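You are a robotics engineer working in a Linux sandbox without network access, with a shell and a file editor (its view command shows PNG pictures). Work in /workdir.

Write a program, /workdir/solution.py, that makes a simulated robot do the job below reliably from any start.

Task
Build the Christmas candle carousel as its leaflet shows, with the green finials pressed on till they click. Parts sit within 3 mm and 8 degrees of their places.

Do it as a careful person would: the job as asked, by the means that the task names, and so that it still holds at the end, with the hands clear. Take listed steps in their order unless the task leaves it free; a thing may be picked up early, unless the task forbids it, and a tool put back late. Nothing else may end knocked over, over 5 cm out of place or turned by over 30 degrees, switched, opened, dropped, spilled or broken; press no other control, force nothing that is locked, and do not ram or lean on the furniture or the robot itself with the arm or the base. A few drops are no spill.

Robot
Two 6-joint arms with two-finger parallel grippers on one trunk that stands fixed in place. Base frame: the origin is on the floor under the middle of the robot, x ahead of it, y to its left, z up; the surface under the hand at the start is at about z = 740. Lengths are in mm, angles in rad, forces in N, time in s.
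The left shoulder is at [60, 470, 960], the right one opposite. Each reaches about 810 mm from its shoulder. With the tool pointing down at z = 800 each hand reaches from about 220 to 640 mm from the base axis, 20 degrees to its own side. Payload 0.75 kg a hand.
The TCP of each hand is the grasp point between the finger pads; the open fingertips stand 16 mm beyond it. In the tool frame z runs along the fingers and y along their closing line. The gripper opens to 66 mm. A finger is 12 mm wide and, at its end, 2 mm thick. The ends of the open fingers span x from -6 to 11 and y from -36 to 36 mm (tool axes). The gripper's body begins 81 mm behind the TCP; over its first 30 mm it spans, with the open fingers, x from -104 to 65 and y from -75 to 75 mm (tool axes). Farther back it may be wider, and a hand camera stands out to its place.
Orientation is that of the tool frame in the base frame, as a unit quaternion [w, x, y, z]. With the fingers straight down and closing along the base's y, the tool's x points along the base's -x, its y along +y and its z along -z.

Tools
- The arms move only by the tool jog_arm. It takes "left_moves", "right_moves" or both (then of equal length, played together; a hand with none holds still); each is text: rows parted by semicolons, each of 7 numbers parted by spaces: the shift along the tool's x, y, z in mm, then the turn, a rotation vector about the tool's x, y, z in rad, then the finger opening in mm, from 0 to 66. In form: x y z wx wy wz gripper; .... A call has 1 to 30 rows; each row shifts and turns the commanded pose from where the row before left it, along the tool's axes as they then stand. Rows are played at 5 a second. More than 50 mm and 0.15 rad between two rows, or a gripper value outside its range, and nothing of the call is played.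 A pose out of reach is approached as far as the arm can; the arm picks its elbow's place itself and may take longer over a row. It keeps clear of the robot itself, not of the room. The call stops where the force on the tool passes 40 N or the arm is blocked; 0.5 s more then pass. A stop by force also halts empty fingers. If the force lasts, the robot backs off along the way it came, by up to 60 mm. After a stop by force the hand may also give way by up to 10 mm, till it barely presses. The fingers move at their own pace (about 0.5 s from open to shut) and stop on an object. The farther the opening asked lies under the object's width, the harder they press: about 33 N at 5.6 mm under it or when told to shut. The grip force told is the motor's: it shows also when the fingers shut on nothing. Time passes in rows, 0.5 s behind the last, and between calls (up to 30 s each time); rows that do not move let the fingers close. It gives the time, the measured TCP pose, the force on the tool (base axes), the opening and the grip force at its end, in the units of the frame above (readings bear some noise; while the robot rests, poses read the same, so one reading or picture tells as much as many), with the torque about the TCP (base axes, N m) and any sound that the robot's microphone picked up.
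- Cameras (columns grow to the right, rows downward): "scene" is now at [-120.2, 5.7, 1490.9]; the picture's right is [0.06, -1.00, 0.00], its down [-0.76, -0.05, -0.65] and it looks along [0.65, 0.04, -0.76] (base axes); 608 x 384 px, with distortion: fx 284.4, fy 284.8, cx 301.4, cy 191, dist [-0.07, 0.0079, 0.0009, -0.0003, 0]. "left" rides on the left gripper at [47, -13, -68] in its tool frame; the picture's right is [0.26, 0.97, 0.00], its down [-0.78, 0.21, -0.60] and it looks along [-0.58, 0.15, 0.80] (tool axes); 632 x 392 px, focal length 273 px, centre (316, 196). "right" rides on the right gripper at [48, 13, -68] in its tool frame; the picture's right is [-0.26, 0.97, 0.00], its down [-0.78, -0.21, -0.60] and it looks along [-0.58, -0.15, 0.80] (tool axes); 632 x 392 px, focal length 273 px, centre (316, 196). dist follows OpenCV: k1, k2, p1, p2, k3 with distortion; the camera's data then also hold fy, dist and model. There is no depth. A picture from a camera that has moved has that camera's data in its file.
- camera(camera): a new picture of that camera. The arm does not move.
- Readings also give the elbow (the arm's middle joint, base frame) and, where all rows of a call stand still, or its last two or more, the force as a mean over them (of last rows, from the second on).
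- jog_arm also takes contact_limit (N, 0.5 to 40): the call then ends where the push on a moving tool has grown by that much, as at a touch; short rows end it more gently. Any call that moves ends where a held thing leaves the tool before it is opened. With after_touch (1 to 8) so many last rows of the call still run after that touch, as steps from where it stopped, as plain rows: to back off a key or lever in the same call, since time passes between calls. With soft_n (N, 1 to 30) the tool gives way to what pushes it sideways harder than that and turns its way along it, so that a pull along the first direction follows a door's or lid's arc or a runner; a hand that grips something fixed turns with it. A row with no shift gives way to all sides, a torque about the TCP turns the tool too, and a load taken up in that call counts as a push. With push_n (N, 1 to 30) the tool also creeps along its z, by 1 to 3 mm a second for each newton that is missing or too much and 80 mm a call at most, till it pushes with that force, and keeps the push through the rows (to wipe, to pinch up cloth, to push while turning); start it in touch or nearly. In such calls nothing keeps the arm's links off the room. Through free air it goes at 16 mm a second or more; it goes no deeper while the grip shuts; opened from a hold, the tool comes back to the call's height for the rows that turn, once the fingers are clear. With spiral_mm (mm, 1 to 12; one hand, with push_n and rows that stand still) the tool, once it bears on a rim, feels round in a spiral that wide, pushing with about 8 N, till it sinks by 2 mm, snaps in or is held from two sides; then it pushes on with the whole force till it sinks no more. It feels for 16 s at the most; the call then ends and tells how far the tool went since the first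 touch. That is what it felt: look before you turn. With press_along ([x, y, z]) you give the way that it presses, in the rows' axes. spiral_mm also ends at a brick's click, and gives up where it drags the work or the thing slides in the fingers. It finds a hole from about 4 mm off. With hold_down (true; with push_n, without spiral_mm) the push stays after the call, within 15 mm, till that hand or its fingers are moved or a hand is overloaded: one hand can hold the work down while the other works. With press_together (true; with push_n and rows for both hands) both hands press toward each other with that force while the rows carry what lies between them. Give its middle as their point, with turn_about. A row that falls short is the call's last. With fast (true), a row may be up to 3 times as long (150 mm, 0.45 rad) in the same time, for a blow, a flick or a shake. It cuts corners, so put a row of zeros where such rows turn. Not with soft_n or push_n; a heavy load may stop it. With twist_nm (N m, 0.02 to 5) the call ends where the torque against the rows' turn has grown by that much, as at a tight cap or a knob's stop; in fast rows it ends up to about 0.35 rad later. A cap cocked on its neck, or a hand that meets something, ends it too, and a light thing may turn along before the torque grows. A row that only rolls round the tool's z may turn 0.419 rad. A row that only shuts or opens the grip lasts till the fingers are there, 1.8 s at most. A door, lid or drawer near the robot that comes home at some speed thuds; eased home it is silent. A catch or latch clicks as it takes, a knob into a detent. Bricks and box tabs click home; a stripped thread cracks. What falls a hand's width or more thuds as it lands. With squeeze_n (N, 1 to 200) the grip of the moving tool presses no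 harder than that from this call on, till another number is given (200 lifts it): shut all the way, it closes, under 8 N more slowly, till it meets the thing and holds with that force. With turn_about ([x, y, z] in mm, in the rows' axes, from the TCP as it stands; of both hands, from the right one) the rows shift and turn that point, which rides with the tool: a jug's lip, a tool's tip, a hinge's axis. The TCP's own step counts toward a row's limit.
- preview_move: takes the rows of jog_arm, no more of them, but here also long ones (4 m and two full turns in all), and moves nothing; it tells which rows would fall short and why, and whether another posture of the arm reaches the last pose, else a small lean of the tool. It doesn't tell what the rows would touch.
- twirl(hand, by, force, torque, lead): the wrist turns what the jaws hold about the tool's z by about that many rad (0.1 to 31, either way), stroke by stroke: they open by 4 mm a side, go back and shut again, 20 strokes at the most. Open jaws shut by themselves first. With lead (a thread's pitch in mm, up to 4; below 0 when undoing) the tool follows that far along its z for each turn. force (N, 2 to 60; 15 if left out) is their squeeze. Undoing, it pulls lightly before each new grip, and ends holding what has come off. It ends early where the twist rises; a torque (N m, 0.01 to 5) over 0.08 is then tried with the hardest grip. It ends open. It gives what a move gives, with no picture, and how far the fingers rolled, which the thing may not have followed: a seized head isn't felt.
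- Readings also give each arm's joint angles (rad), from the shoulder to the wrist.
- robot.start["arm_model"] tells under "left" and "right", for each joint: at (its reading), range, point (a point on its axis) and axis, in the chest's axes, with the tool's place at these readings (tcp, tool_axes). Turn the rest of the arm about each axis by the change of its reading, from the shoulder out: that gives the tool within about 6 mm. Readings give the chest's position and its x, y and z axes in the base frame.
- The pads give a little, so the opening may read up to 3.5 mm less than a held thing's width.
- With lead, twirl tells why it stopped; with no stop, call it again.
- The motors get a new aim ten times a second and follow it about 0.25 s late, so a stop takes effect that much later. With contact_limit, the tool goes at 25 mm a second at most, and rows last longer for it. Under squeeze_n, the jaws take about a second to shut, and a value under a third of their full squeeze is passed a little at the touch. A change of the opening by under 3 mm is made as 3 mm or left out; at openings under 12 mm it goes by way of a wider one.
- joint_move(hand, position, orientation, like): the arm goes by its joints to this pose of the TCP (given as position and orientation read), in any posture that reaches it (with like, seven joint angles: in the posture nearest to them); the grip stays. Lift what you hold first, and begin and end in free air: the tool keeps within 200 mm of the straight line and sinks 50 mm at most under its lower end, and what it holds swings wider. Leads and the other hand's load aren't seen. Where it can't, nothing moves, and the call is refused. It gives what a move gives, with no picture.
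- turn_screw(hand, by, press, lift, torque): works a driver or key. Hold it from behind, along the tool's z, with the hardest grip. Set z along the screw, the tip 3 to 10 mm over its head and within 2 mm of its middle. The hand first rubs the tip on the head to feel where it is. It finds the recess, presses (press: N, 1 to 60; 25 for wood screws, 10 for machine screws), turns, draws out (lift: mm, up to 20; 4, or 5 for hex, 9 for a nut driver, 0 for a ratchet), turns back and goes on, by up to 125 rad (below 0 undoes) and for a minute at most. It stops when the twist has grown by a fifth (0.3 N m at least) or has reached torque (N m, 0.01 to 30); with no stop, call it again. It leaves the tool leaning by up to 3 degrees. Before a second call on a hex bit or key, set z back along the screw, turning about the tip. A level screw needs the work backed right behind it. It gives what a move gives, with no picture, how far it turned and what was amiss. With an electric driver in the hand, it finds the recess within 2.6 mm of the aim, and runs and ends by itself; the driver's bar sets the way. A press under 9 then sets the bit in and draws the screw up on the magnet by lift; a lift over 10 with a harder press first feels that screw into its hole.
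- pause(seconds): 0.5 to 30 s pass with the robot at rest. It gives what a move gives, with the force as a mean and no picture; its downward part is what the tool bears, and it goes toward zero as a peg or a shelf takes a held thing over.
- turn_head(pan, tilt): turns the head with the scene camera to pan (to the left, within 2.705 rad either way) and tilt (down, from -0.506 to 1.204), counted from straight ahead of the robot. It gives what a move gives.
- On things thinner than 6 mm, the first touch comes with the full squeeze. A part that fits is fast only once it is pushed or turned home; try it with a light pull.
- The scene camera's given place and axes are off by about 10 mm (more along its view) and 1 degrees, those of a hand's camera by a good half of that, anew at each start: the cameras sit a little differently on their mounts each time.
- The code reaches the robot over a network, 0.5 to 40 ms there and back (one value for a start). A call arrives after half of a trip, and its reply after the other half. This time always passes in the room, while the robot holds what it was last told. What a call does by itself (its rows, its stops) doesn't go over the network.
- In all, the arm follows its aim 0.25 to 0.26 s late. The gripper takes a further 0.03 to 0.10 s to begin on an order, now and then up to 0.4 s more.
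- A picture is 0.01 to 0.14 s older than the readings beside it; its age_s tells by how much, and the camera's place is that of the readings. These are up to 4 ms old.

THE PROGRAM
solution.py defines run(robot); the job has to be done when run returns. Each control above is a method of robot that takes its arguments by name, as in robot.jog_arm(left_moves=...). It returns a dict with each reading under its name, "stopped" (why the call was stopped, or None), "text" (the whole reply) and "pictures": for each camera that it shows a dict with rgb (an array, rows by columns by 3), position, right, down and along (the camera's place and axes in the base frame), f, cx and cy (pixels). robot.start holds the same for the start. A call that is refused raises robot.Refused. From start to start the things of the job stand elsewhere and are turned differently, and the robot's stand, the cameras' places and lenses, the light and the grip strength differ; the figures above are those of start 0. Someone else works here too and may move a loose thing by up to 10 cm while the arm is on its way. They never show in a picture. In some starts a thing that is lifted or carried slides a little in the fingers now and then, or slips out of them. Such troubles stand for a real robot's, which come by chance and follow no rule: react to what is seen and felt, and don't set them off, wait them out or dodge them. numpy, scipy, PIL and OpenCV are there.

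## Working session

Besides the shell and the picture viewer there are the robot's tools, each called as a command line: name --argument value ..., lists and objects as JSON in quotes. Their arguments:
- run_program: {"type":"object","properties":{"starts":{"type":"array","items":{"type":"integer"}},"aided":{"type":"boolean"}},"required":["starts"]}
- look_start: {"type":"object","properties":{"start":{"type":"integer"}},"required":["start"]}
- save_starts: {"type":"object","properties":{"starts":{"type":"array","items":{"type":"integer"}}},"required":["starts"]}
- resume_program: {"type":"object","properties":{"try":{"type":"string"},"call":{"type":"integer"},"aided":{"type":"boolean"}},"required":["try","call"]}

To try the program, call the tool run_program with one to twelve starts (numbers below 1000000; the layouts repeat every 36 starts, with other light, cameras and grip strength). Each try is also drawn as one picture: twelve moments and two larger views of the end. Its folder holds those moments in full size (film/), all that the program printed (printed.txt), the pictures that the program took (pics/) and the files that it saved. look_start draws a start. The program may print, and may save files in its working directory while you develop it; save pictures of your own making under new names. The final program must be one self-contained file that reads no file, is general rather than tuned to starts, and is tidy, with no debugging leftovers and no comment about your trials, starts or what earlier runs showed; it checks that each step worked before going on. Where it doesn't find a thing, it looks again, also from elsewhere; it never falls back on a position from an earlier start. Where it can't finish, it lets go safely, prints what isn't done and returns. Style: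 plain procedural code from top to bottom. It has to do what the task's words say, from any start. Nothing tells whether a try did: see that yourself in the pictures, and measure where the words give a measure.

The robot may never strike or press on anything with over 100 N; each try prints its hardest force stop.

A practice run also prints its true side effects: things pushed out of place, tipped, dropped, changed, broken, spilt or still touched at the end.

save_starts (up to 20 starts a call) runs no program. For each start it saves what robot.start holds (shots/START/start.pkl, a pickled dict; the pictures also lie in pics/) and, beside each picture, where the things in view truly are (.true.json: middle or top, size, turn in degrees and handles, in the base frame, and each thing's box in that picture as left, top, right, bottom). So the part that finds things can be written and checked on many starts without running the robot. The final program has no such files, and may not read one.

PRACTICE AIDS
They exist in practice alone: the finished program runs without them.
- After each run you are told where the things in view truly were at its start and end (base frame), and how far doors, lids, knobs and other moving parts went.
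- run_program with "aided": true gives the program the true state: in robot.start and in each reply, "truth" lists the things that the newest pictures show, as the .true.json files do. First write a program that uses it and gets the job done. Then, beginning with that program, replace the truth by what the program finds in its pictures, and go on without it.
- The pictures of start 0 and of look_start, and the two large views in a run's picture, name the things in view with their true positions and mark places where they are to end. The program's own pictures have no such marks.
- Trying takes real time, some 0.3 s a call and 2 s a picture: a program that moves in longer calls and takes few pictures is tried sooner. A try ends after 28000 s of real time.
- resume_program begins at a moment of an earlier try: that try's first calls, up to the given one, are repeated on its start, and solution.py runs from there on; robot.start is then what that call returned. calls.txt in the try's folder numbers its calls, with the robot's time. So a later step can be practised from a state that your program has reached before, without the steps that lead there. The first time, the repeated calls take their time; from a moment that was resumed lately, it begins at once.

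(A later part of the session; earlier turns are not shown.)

```bash
cd /workdir && X="^left\|^right\|^chest\|^head\|settle\|approach\|inspect\|track\|plan\|gripped\|measure\|press [0-9]\|in hand" W=130 ./lg 24_16 | uniq | head -100; tail -12 runs/024_start16/log.txt
```

```text
[c504 v-1] SAVE s0
[c504 v-1] hold finial left at [385. 217. 766.] lean 97 grasp 0 alpha 60 bent 1 open 32.60 cost 1.76
[c504 v-1] hold finial left at [564. 24. 880.] lean 0 grasp 0 alpha 60 bent 1 open 32.60 cost 1.48
[c519 v1] REFUSED left it found no way there; nothing moved [-0.53 0.65 0.93 -0.93 0.87 -2.06]
[c533 v7] down [1.07 -0.25 1.74] [3.2 -0.4 4.]
[c537 v9] RESULT finial True 0.81 [-0.14 0.47 1.78 0.03 0.03 0.]
[c537 v9] hold knob right at [564. 24. 880.] lean 0 grasp 0 alpha 74 bent 1 open 16.00 cost 0.42
[c552 v9] HEARD snap
[c553 v9] SAVE s1
[c553 v9] hold finial left at [342. 360. 749.] lean 97 grasp 42 alpha 53 bent 1 open 32.60 cost 1.72
[c553 v9] hold finial left at [469. -15. 880.] lean 0 grasp 42 alpha 52 bent 1 open 32.60 cost 1.50
[c579 v17] down [1.25 -0.8 2.77] [-10.7 18.2 3.8]
[c583 v19] RESULT finial True 0.82 [0.49 -0.07 2.11 0. -0.02 -0.]
[c583 v19] hold knob right at [469. -16. 879.] lean 0 grasp 0 alpha 74 bent 1 open 16.00 cost 0.35
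[c597 v19] HEARD snap
[c598 v19] SAVE s2
[c598 v19] hold finial left at [494. 177. 740.] lean 1 grasp 34 alpha 7 bent 1 open 32.60 cost 1.10
[c598 v19] hold finial left at [525. 120. 880.] lean 0 grasp 34 alpha 8 bent 1 open 32.60 cost 0.83
[c623 v27] down [0.34 -0.62 1.89] [24.9 -17.6 1.6]
[c627 v29] RESULT finial True 0.75 [1.05 0.23 0.79 -0.02 -0.01 -0.]
[c627 v29] hold knob left at [524. 119. 880.] lean 0 grasp 0 alpha 74 bent 1 open 16.00 cost 0.35
[c638 v29] HEARD snap
[c639 v29] SAVE s3
[c639 v29] hold lump left at [381. 344. 740.] lean 0 grasp 4 alpha 0 bent 1 open 34.00 cost 1.45
[c639 v29] drag finial [381.25 344.23 746.77] [-34.64 20. 0.] 63
[c650 v31] drag miss [1.13 0.3 1.38 -0.01 0. -0.] 23.90
[c651 v31] drag miss [-0.15 -0.08 0.03 -0. -0. -0.] 23.90
[c652 v31] drag miss [0.29 0.81 1.09 0. 0. -0.] 23.90
[c654 v31] SAVE s4
[c660 v33] examine finial [346.86 364.64 746.83] 96.58 0.72 moved [0.38 -1.36 -1.32]
[c660 v33] hold finial left at [347. 375. 748.] lean 97 grasp 42 alpha 52 bent 1 open 32.60 cost 1.69
[c660 v33] hold finial left at [429. 80. 880.] lean 0 grasp 42 alpha 53 bent 1 open 32.60 cost 1.13
[c686 v41] down [0.69 0.47 2.93] [-2. 1.3 -5.]
[c690 v43] RESULT finial True 0.82 [0.07 0.25 2.2 -0.01 -0.01 0.]
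[c690 v43] hold knob left at [429. 80. 879.] lean 0 grasp 0 alpha 74 bent 1 open 16.00 cost 0.33
[c698 v43] HEARD snap
[c699 v43] SAVE s5
[c708 v45] examine candle [527.6 223.73 782.71] 0.47 0.66 moved [-0.26 0.4 0.85]
[c716 v47] examine candle [527.4 331.92 782.54] 0.78 0.65 moved [0. 0.46 0.73]
[c716 v47] hold candle left at [527. 224. 748.] lean 0 grasp 11 alpha 22 bent 1 open 30.00 cost 0.09
[c716 v47] hold candle left at [414. 18. 759.] lean 0 grasp 11 alpha 23 bent 1 open 30.00 cost 0.16
[c751 v59] down [0.22 -0.63 2.44] [-1.4 -1.2 8.6]
[c755 v61] RESULT candle True 0.73 [0.08 -0.45 2.48 -0. 0. -0.]
[c755 v61] SAVE s6
[c755 v61] hold candle right at [414. 18. 761.] lean 0 grasp 12 alpha 30 bent 1 open 30.00 cost 0.15
[c755 v61] hold candle right at [530. -30. 759.] lean 0 grasp 12 alpha 30 bent 1 open 30.00 cost 0.29
[c755 v61] route room left 0.36 [5.76 9.8]
[c756 v61] REFUSED left it found no way there; nothing moved [0. -1.36 2.15 -0. 1.6 0.]
[c789 v71] down [-0.22 0.44 2.99] [-9.1 -5.6 7.2]
[c793 v73] RESULT candle False 0.72 [-0.51 0.1 2.89 -0. -0. 0.]
[c793 v73] TROUBLE the candle does not sit right
[c793 v73] SAVE s7
[c810 v77] examine finial [468.95 -16.31 890.39] 0.60 0.84 moved [0.43 0.21 -1.99]
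[c817 v79] examine finial [428.98 80.14 890.92] 1.41 0.73 moved [2.81 -1.91 -0.83]
[c817 v79] hold finial left at [429. 80. 881.] lean 1 grasp 8 alpha 0 bent 1 open 32.60 cost 0.14
[c817 v79] hold finial left at [427. 82. 880.] lean 1 grasp 8 alpha 0 bent 1 open 32.60 cost 0.18
[c872 v109] down [1.26 -1.31 7.68] [-10.7 12.3 7.2]
[c876 v111] RESULT finial True 0.31 [0.74 -0.57 -0.6 -0. -0. 0.]
[c876 v111] SAVE s8
[c886 v113] examine candle [530.95 -30.25 796.08] 0.59 0.79 moved [1.76 0.04 -0.84]
[c886 v113] SAVE s9
[c886 v113] hold candle left at [527. 332. 748.] lean 1 grasp 16 alpha 60 bent -1 open 30.00 cost 0.70
[c886 v113] hold candle left at [578. 86. 759.] lean 0 grasp 16 alpha 60 bent 1 open 19.00 cost 2.06
[c903 v115] REFUSED left it found no way there; nothing moved [-0.36 0.93 0.83 -1.15 1.2 1.71]
[c904 v115] REFUSED left it found no way there; nothing moved [-0.33 0.6 1.55 -0.62 0.3 0.86]
[c947 v139] down [-0.53 0.63 2.7] [-22. 8.3 7.3]
[c951 v141] RESULT candle True 0.72 [0.12 0.14 2.67 -0.01 0.01 0.]
[c951 v141] SAVE s10
[c951 v141] hold candle left at [528. 278. 746.] lean 0 grasp 12 alpha 30 bent 1 open 30.00 cost 0.25
[c951 v141] hold candle left at [414. 18. 758.] lean 0 grasp 12 alpha 30 bent 1 open 30.00 cost 0.25
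[c979 v149] down [0.38 -0.22 2.35] [-6.8 10.1 7.6]
[c983 v151] RESULT candle False 0.79 [-0.21 -0.62 2.71 0.01 0. 0.]
[c983 v151] TROUBLE the candle does not sit right
[c983 v151] SAVE s11
[c1001 v155] examine pillar [561.96 42.87 767.3] 89.38 0.51 moved [11.48 27.34 -74.51]
[c1008 v157] examine pillar [516.89 105.32 763.49] 93.23 0.50 moved [-12.19 -5.24 -81.29]
[c1015 v159] examine singer [468.79 68.99 790.5] 7.18 0.83 moved [-0.37 -0.52 0.32]
[c1024 v161] examine finial [574.18 -2.58 767.85] 91.75 0 moved [0. 0. 0.]
[c1028 v162] spot finial [489. 161. 770.] 143.00 0.55
[c1036 v164] examine finial [541.44 144.23 760.45] 92.26 0 moved [0. 0. 0.]
[c1039 v165] spot finial [488. -451. 749.] 99.00 0.47
[c1046 v167] examine finial [430.17 -34. 747.78] 99.83 0.21 moved [-17.42 -16.97 -145.13]
[c1046 v167] spot finial [547. 29. 766.] 96.00 0.49
[c1054 v169] examine finial [488.78 161.12 770.02] 143.06 0 moved [0. 0. 0.]
[c1057 v170] spot finial [617. -437. 770.] 141.00 0.45
[c1057 v170] spot finial [624. -495. 753.] 136.00 0.39
[c1057 v170] spot finial [617. -437. 770.] 141.00 0.38
[c1057 v170] spot finial [620. -528. 748.] 100.00 0.35
[c1057 v170] spot finial [624. -495. 753.] 139.00 0.34
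[c1057 v170] spot finial [600. -474. 745.] 104.00 0.34
[c1107 v185] TROUBLE not to be found: finial
[c1107 v185] SAVE s12
[c1121 v189] examine pillar [448. 10.55 777.62] 83.19 0.37 moved [-3. 27.19 -70.26]
[c1121 v189] spot pillar [693. 554. 754.] 85.00 0.67
[c1130 v191] examine platform [496.55 49.65 812.37] 1.46 0.37 moved [5.39 -2.89 -6.84]
[c1170 v201] HEARD pop, thud
[c1190 v207] TROUBLE not to be found: platform
[c1190 v207] SAVE s13
[c1205 v211] examine singer [469.66 69.14 791.2] 3.83 0.82 moved [-7.26 -3.57 5.27]
[c1205 v211] Traceback (most recent call last):
    part['seated'] = among(part, THINGS) and any(sits(part, seat) for seat in seats(part['kind']))
                                                                              ~~~~~^^^^^^^^^^^^^^
  File "solution.py", line 1402, in seats
    base, platform, gates = the('base'), the('platform'), HANDLING[kind]['gates']
                                         ~~~^^^^^^^^^^^^
  File "solution.py", line 963, in the
    return every(kind)[0]
           ~~~~~~~~~~~^^^
IndexError: list index out of range

[c1205 v211] END calls 1205 robot s 1524.10 real 1529.46 cpu 223.35
[c1205 v211] SAVE end
```

View /workdir/runs/024_start16/film.png

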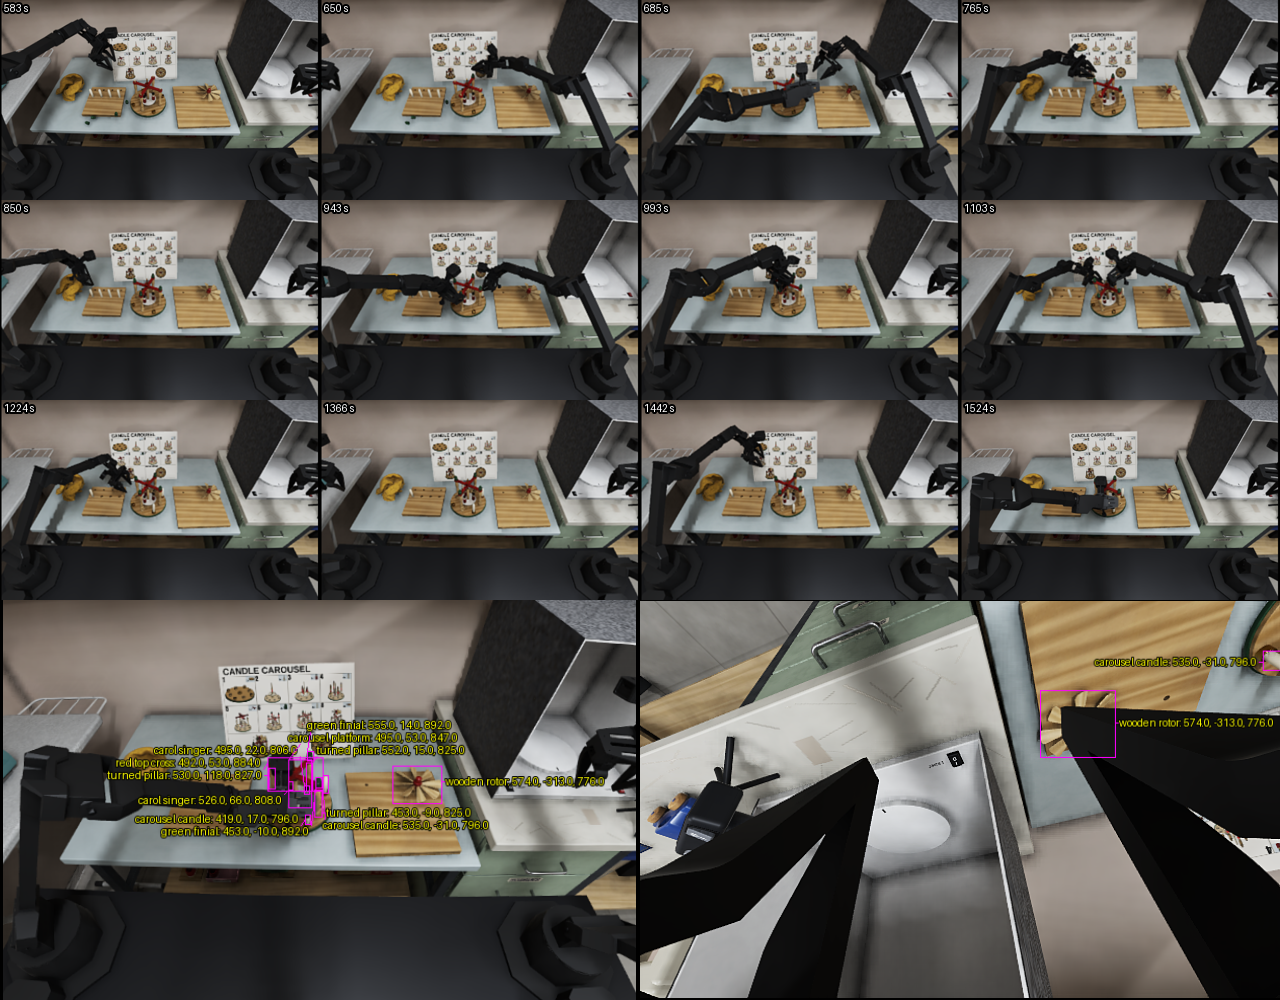

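```bash
cd /workdir && W=150 ./lg 24_16 | grep "measure candle\|gripped\|inspect" | sed 's/measure candle//' | sed -n '5,62p'
```

```text
[c729 v49] gripped 12.50 14 [23.37 -0.06 61.18]
[c737 v51]  0 0.79 base 0.88 shift [-0.32 0.33 -0.28 0.01 0.03 0.] off [1.39 2.11 23.41 0.02 0.02 -0.] F [-9.8 19.1 0.2]
[c740 v53]  0 0.74 base 0.87 shift [0.05 0.02 -0.15 0. 0. -0.] off [-0.38 0.3 18.36 0. 0.01 0.] F [12.4 -19.2 -2.6]
[c743 v55]  1 0.75 base 0.88 shift [-1.36 1.21 0.09 0.02 0.02 -0.] off [-0.83 -0.4 12.75 0.01 0.01 -0.] F [2.3 -7.6 11.8]
[c747 v57]  0 0.74 base 0.88 shift [-0.22 -0.06 0.07 -0. 0. -0.] off [0.07 -1.3 22.71 -0. 0.01 0.] F [11.2 -19.2 -3.3]
[c750 v59]  0 0.74 base 0.88 shift [0.43 0.17 0.48 0. -0.02 0.] off [-0.27 -0.36 7.27 0. -0.02 -0.] F [2.7 -4.7 5.]
[c755 v61]  1 0.79 base 0.88 shift [0.08 -0.45 2.48 -0. 0. 0.] off [0.08 -0.45 2.48 -0. 0. -0.] F [10. -17.7 -3.9]
[c771 v63] gripped 12.50 14 [28.57 0.29 54.71]
[c779 v65]  1 0.75 base 0.91 shift [-1.76 -0.32 -0.38 -0. 0.04 0.] off [-3.6 2.18 20.58 0. 0.04 0.] F [8.8 6.5 1.1]
[c782 v67]  0 0.74 base 0.92 shift [0.06 -0.03 -0.08 0. -0. 0.] off [0.45 0.23 17.53 0. -0. -0.] F [21.2 15.8 -5.4]
[c785 v69]  1 0.77 base 0.92 shift [-1.77 -0.13 0.12 -0. 0.03 -0.] off [-0.28 0.08 14.55 0. 0.02 -0.] F [-8.4 -6.5 10.8]
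[c788 v71]  1 0.81 base 0.90 shift [-0.93 -0.6 0.76 -0.01 0.01 -0.] off [0.39 0.17 9.27 -0. -0. 0.] F [2.9 3.5 5.1]
[c793 v73]  1 0.82 base 0.90 shift [-0.51 0.1 2.89 -0. -0. -0.] off [-0.51 0.1 2.89 -0. -0. 0.] F [17. 12.4 -5.3]
[c803 v75] inspect pillar 0.81
[c803 v75] inspect pillar 0.81
[c803 v75] inspect pillar 0.54
[c803 v75] inspect pillar 0.63
[c803 v75] inspect platform 0.62
[c803 v75] inspect singer 0.77
[c803 v75] inspect singer 0.84
[c803 v75] inspect singer 0.84
[c803 v75] inspect finial 0.73
[c803 v75] inspect finial 0.24
[c810 v77] inspect finial 0.46
[c810 v77] inspect cross 0.73
[c810 v77] inspect finial 0.22
[c826 v81] gripped 15.60 16.60 [3.48 0.18 17.45]
[c900 v115] gripped 12.50 14 [48.71 -0.82 35.04]
[c912 v117]  0 0.64 base 0.71 shift [-0.22 0.71 0.36 0. 0.01 -0.] off [-0.94 -1.22 28.64 -0.01 0.01 -0.] F [-14.5 5.4 3.5]
[c915 v119]  0 0.60 base 0.77 shift [-0.34 0.12 -0.1 0. 0. 0.] off [-0.93 -1.21 15.67 -0.01 0.01 -0.] F [-22.3 9.8 4.8]
[c918 v121]  0 0.66 base 0.81 shift [1.05 -0.48 -0.07 -0.01 -0.02 0.] off [0.2 0.22 13.4 -0.02 -0.03 0.] F [-24.6 11.9 10.9]
[c922 v123]  1 0.63 base 0.80 shift [-1.58 0.2 0.22 0. 0.04 -0.] off [-1.82 -0.4 19.64 -0. 0.04 -0.] F [4.3 -0.7 -6.6]
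[c925 v125]  0 0.64 base 0.76 shift [0.53 -0.08 0.01 -0. -0.01 -0.] off [3.24 0.38 15.29 -0.01 -0.02 -0.] F [-23.5 8.9 10.5]
[c928 v127]  0 0.61 base 0.75 shift [0.88 -0.15 -0.13 -0. -0.02 -0.] off [2.62 1.29 19.03 -0. -0.03 0.] F [26.4 -8.9 -7.9]
[c931 v129]  0 0.65 base 0.76 shift [-0.52 0.13 0.01 0. 0.01 0.] off [0.19 0.5 19.72 0. 0.01 0.] F [11.4 -4.3 -5.6]
[c934 v131]  0 0.66 base 0.79 shift [-0.13 -0.14 0.01 -0. 0. 0.] off [1.25 1.03 14.77 -0. -0.01 0.] F [-9.2 4.9 9.3]
[c937 v133]  0 0.67 base 0.83 shift [-0.06 -0.04 -0.03 -0. -0. -0.] off [0.75 0.61 14.2 -0. -0.01 -0.] F [-12.5 6.8 10.1]
[c940 v135]  0 0.66 base 0.80 shift [-0.07 0.02 -0. 0. 0. 0.] off [0.33 0.52 13.79 -0. -0.01 -0.] F [-14.9 9.9 9.4]
[c943 v137]  0 0.68 base 0.84 shift [0.03 -0.04 0.02 -0. 0. 0.] off [0.44 0.41 13.82 -0. -0.01 0.] F [0.2 2.4 7.6]
[c946 v139]  0 0.81 base 0.86 shift [0.25 0.25 0.11 0.01 0. -0.] off [0.11 -0.35 7. 0.01 -0. 0.] F [-9.6 5.4 5.3]
[c951 v141]  1 0.79 base 0.80 shift [0.12 0.14 2.67 -0.01 0.01 0.] off [0.12 0.14 2.67 -0.01 0.01 0.] F [23.8 -8.1 -7.8]
[c965 v143] gripped 12.50 14 [29.87 -0.69 57.24]
[c972 v145]  1 0.74 base 0.86 shift [0.1 0.77 -2. 0.01 0.01 -0.] off [2.1 1.49 22.23 0.01 0.01 -0.] F [-8.4 15.9 2.2]
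[c975 v147]  1 0.73 base 0.85 shift [0.22 -0.22 1.68 -0.01 -0.01 -0.] off [0.84 0.36 18.09 -0.01 -0.01 -0.] F [-8.3 16.2 2.]
[c978 v149]  0 0.81 base 0.86 shift [-0.12 -0.3 0.06 -0.01 0. -0.] off [0.32 0.19 5.47 -0. -0. -0.] F [-0.6 -1.3 4.7]
[c983 v151]  1 0.89 base 0.86 shift [-0.21 -0.62 2.71 0.01 0. -0.] off [-0.21 -0.62 2.71 0.01 0. 0.] F [10. -17.2 -3.8]
[c993 v153] inspect pillar 0.00
[c1001 v155] inspect pillar 0.31
[c1001 v155] inspect pillar 0.67
[c1001 v155] inspect pillar 0.14
[c1008 v157] inspect platform 0.60
[c1008 v157] inspect singer 0.83
[c1008 v157] inspect singer 0.80
[c1008 v157] inspect singer 0.00
[c1015 v159] inspect finial 0.00
[c1028 v162] inspect finial 0.00
[c1039 v165] inspect cross 0.84
[c1039 v165] inspect candle 0.86
```

```bash
cd /workdir && ls . src dev && wc -l src/*.py && cat src/a_geom.py src/b_shapes.py
```

```text
.:
build.py
dev
lg
old
pics
runs
shots
solution.py
src
start0
tmp

dev:
basecams.pkl
common.py
draw.py
ed.py
g_arm.py
g_arm2.py
g_arm3.py
g_base.py
g_fing.py
g_fing2.py
g_fing3.py
g_fing4.py
g_hand.py
g_intr.py
g_parts.py
g_parts2.py
g_rotor.py
g_small.py
g_small2.py
g_small3.py
hooks.py
mock.py
resume.py
show.py
t_block.py
t_boards.py
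t_cal.py
t_col.py
t_col2.py
t_dbg.py
t_find.py
t_hand.py
t_joints.py
t_knob.py
t_plan.py
t_rect.py
t_scene.py
t_seat.py
t_stiff.py
x_post.py
x_small.py
x_survey.py

src:
a_geom.py
b_shapes.py
c_vision.py
d_arm.py
e_clear.py
f_move.py
g_look.py
h_find.py
i_calibrate.py
j_plan.py
k_skills.py
z_main.py
  109 src/a_geom.py
   94 src/b_shapes.py
  269 src/c_vision.py
   88 src/d_arm.py
   89 src/e_clear.py
  172 src/f_move.py
   86 src/g_look.py
  299 src/h_find.py
  139 src/i_calibrate.py
  230 src/j_plan.py
  204 src/k_skills.py
  187 src/z_main.py
 1966 total
"""Builds the candle carousel in the leaflet's order: platform, singers, pillars, cross, finials, candles, rotor.

All things are found by laying their known shapes on the edges in the pictures. The arms are calibrated against the
carousel's base. One hand sets a part while the other hand's camera watches, so that part and seat are seen from two
sides. Lengths are in mm, angles in rad, poses are 4 by 4 matrices.
"""
from itertools import combinations

import cv2
import numpy as np
from scipy.optimize import least_squares
from scipy.spatial import ConvexHull
from scipy.spatial.transform import Rotation


class Trouble(Exception):
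    """A step did not work."""


# ---------------------------------------------------------------- poses

def length(v):
    return np.linalg.norm(v, axis=-1)


def unit(v):
    return np.asarray(v, float) / np.maximum(length(v), 1e-12)[..., None]


def wrap(a, period=2 * np.pi):
    return (a + period / 2) % period - period / 2


def angle(a, b):
    return np.arccos(np.clip((unit(a) * unit(b)).sum(-1), -1, 1))


def shift(position):
    position = np.asarray(position, float)
    T = np.tile(np.eye(4), position.shape[:-1] + (1, 1))
    T[..., :3, 3] = position
    return T


def rise(height):
    return shift(np.multiply.outer(height, [0, 0, 1]))


def hinge(axis, a):
    i, j = (axis + 1) % 3, (axis + 2) % 3
    T = np.tile(np.eye(4), np.shape(a) + (1, 1))
    T[..., i, i] = T[..., j, j] = np.cos(a)
    T[..., j, i], T[..., i, j] = np.sin(a), -np.sin(a)
    return T


def rx(a):
    return hinge(0, a)


def ry(a):
    return hinge(1, a)


def rz(a):
    return hinge(2, a)


def twist(x):
    """The pose that a shift and a rotation vector make."""
    T = shift(x[:3])
    T[:3, :3] = cv2.Rodrigues(np.array(x[3:], float))[0]
    return T


def inverse(T):
    return np.linalg.inv(T)


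def between(A, B):
    """Shift and rotation vector, in the axes of A, that lead from pose A to pose B."""
    D = inverse(A) @ B
    return np.concatenate([D[..., :3, 3], Rotation.from_matrix(D[..., :3, :3]).as_rotvec()], -1)


def apply(T, points):
    points = np.asarray(points, float)
    return points @ np.swapaxes(T[..., :3, :3], -1, -2) + (T[..., None, :3, 3] if points.ndim > 1 else T[..., :3, 3])


def heading(v):
    return np.arctan2(v[..., 1], v[..., 0])


def lean(T):
    return np.arccos(np.clip(T[..., 2, 2], -1, 1))


def grid(*values):
    """All combinations of the values, one in a row."""
    return np.stack(np.meshgrid(*values, indexing='ij'), -1).reshape(-1, len(values)).astype(float)


def around(count, period=2 * np.pi):
    return np.arange(count) * period / count


def ring(radius, count, first=0.0):
    return radius * np.c_[np.cos(first + around(count)), np.sin(first + around(count))]
# ---------------------------------------------------------------- shapes of the things

UNKNOWN, WOOD, YELLOW, RED, GREEN, PALE, BLACK = range(7)
TABLE_TOP, BOARD = 740.0, 18.0


def make_shape(lathes=(), blocks=(), bulk=()):
    """A shape of upright turned pieces and eight-cornered blocks. A piece is (x, y, profile); its profile runs
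    upward on the outside in rows (radius, height), with a colour where a new one begins. The bulk is what the hands
    keep clear of: upright rounded boxes (x, y, half length, half width, radius, bottom, top)."""
    cones, rims, lines, solids = [], [], [], []
    corners = [(x + s * (a + r), y + s * (b + r), z) for x, y, a, b, r, *ends in bulk for s, z in zip((-1, 1), ends)]
    for x, y, profile in lathes:
        paint, last = UNKNOWN, None
        for low, high in zip(profile, profile[1:]):
            (r0, z0), (r1, z1) = low[:2], high[:2]
            paint = low[2] if len(low) > 2 else paint
            facing = unit([z1 - z0, r0 - r1])
            cones.append((x, y, r0, z0, r1, z1 if abs(z1 - z0) > 0.02 else z0 + 0.02, paint))
            if last is not None:
                rims.append((x, y, r0, z0, *last, *facing, len(low) > 2 or last @ facing < 0.6))
            last = facing
            corners += [(x - r1, y - r1, z1), (x + r1, y + r1, z1)]
    for points, paint in blocks:
        lines += [np.r_[points[i], points[i + step]] for i in range(8) for step in (1, 2, 4) if not i & step]
        corners += list(points)
        solids.append((ConvexHull(points).equations, paint))
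    low, high = np.min(corners, 0), np.max(corners, 0)
    return dict(cones=np.reshape(cones, (-1, 7)), rims=np.reshape(rims, (-1, 9)), lines=np.reshape(lines, (-1, 6)),
                blocks=solids, bulk=np.reshape(bulk, (-1, 7)), middle=(low + high) / 2, reach=length(high - low) / 2)


def posts(places, radius, bottom, top):
    return [(x, y, 0, 0, radius, bottom, top) for x, y in places]


def slab(half_x, half_y, bottom, top, colour=None):
    """A box; one without a colour is only a space to keep out of."""
    blocks = [] if colour is None else [(grid((-half_x, half_x), (-half_y, half_y), (bottom, top)), colour)]
    return make_shape(blocks=blocks, bulk=[(0, 0, half_x, half_y, 0, bottom, top)])


def turned(profile, stages, lathes=(), blocks=(), bulk=()):
    """A shape round one turned piece, whose bulk is given in stages (radius, bottom, top)."""
    return make_shape([(0, 0, profile), *lathes], blocks, [(0, 0, 0, 0, *stage) for stage in stages] + list(bulk))


def collars(places, outer, inner, top, colour):
    return [(x, y, [(0, 18.3, colour), (outer, 18.3), (outer, top), (inner, top), (inner, 18.3)]) for x, y in places]


SOCKETS, CUPS, PEGS = ring(73.5, 4, np.pi / 4), ring(89, 4), ring(31, 3)
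BLADE = np.array([(r, s * half, z) for r, half in ((12, 3.2), (74, 15)) for s in (-1, 1) for z in (-0.6, 0.6)])

SHAPES = dict(
    base=turned([(0, 0, GREEN), (103.6, 0), (104.6, 2), (104.6, 9.5), (101.7, 10.5, WOOD), (101.7, 17.3), (100.7, 18.3),
                 (0, 18.3)], [(104.6, 0, 10.5), (101.7, 10.5, 18.3), (13.8, 18, 31)],
                collars([(0, 0)], 13.75, 4.2, 31.1, YELLOW) + collars(SOCKETS, 11.4, 5.25, 31.1, WOOD)
                + collars(CUPS, 10.2, 8.25, 31.5, YELLOW),
                bulk=posts(SOCKETS, 11.4, 18, 31) + posts(CUPS, 10.2, 18, 31.5)),
    rack=slab(107, 107, 0, BOARD, WOOD),
    board=slab(149.5, 139, 0, BOARD, WOOD),
    leaflet=make_shape(blocks=[(grid((0, 1), (-215, 215), (0, 304)), PALE)], bulk=[(25, 0, 25, 215, 10, 0, 314)]),
    platform=turned([(0, -18, YELLOW), (2, -18), (3.5, -16.5), (3.5, -5.9, PALE), (46, -5.9), (46, 0), (6.85, 0, WOOD),
                     (6.85, 77), (5.85, 78), (2.75, 78, YELLOW), (2.75, 150), (1.75, 151), (0, 151)],
                    [(46, -6, 0), (7, 0, 78), (3, 78, 151)],
                    [(x, y, [(0, 0, WOOD), (2.75, 0), (2.75, 8.4), (1.75, 9.4), (0, 9.4)]) for x, y in PEGS],
                    bulk=posts(PEGS, 3, 0, 9.4)),
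    singer=turned([(0, 0, RED), (9.5, 0), (8.6, 26), (6.5, 28.8, PALE), (7.6, 29.2), (7.6, 32), (4.6, 32.6, WOOD),
                   (6.3, 35.2), (6.3, 37.7), (5, 41.3, BLACK), (7.4, 41.3), (7.4, 42.8), (5.3, 42.8), (5.8, 50),
                   (0, 50)], [(9.5, 0, 28), (7.6, 28, 50)]),
    pillar=turned([(0, 0, WOOD), (3, 0), (4.5, 1.5), (4.5, 11), (9.1, 11), (9.1, 18.3), (6.3, 23.5), (7.95, 32),
                   (7.7, 39), (6, 56), (5.9, 67.4), (8.3, 73.8), (8.5, 99.3), (7, 103.5), (9, 108), (9, 111.5),
                   (3.9, 111.5), (3.9, 127.5), (2.4, 129), (0, 129)], [(4.5, 0, 11), (9, 11, 111.5), (4, 111.5, 129)]),
    cross=turned([(0, 0, RED), (12.5, 0), (12.5, 21.7), (4, 21.7), (4, 0)], [(12.5, 0, 22)],
                 [(x, y, [(0, 0, RED), (11, 0), (11, 7.5), (4.5, 7.5), (4.5, 0)]) for x, y in ring(73.5, 4)],
                 [(apply(rz(a), grid((8, 66), (-7, 7), (0, 7))), RED) for a in around(4)],
                 posts(ring(73.5, 4), 11, 0, 7.5) + [(0, 0, 70, 7, 0, 0, 7), (0, 0, 7, 70, 0, 0, 7)]),
    finial=turned([(0, 0, GREEN), (8.5, 0), (8.1, 11), (5.6, 14), (7, 17.5), (4.9, 22), (0, 24)],
                  [(8.5, 0, 12), (7, 12, 24)]),
    candle=turned([(0, 0, PALE), (6, 0), (7, 1), (7, 63), (3.1, 70), (0, 70.5)], [(7, 0, 66), (4, 66, 73)]),
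    rotor=turned([(0, 0, RED), (12.9, 0), (12.9, 14.9), (9, 17.2), (8.8, 31), (5.4, 34.7), (0, 37)],
                 [(75, 0, 14.5), (9, 14.5, 37)],
                 blocks=[(apply(rise(7.2) @ rz(a) @ rx(0.455), BLADE), WOOD) for a in around(8)]))

PAD_X, FINGERTIP = 2.5, 16.0


def finger_shape(width):
    """The two wedges of the fingers at this opening, in the tool's axes."""
    sections = (((4.8, 0, FINGERTIP), (20, 5.1, -30)), ((4.8, 1.65, FINGERTIP), (15.3, 24, -30)))
    wedge = np.array([((PAD_X if z > 0 else 0.5) + s * half, width / 2 + y, z)
                      for s in (-1, 1) for face in sections for half, y, z in face])
    return make_shape(blocks=[(wedge * [1, side, 1], BLACK) for side in (-1, 1)])
```

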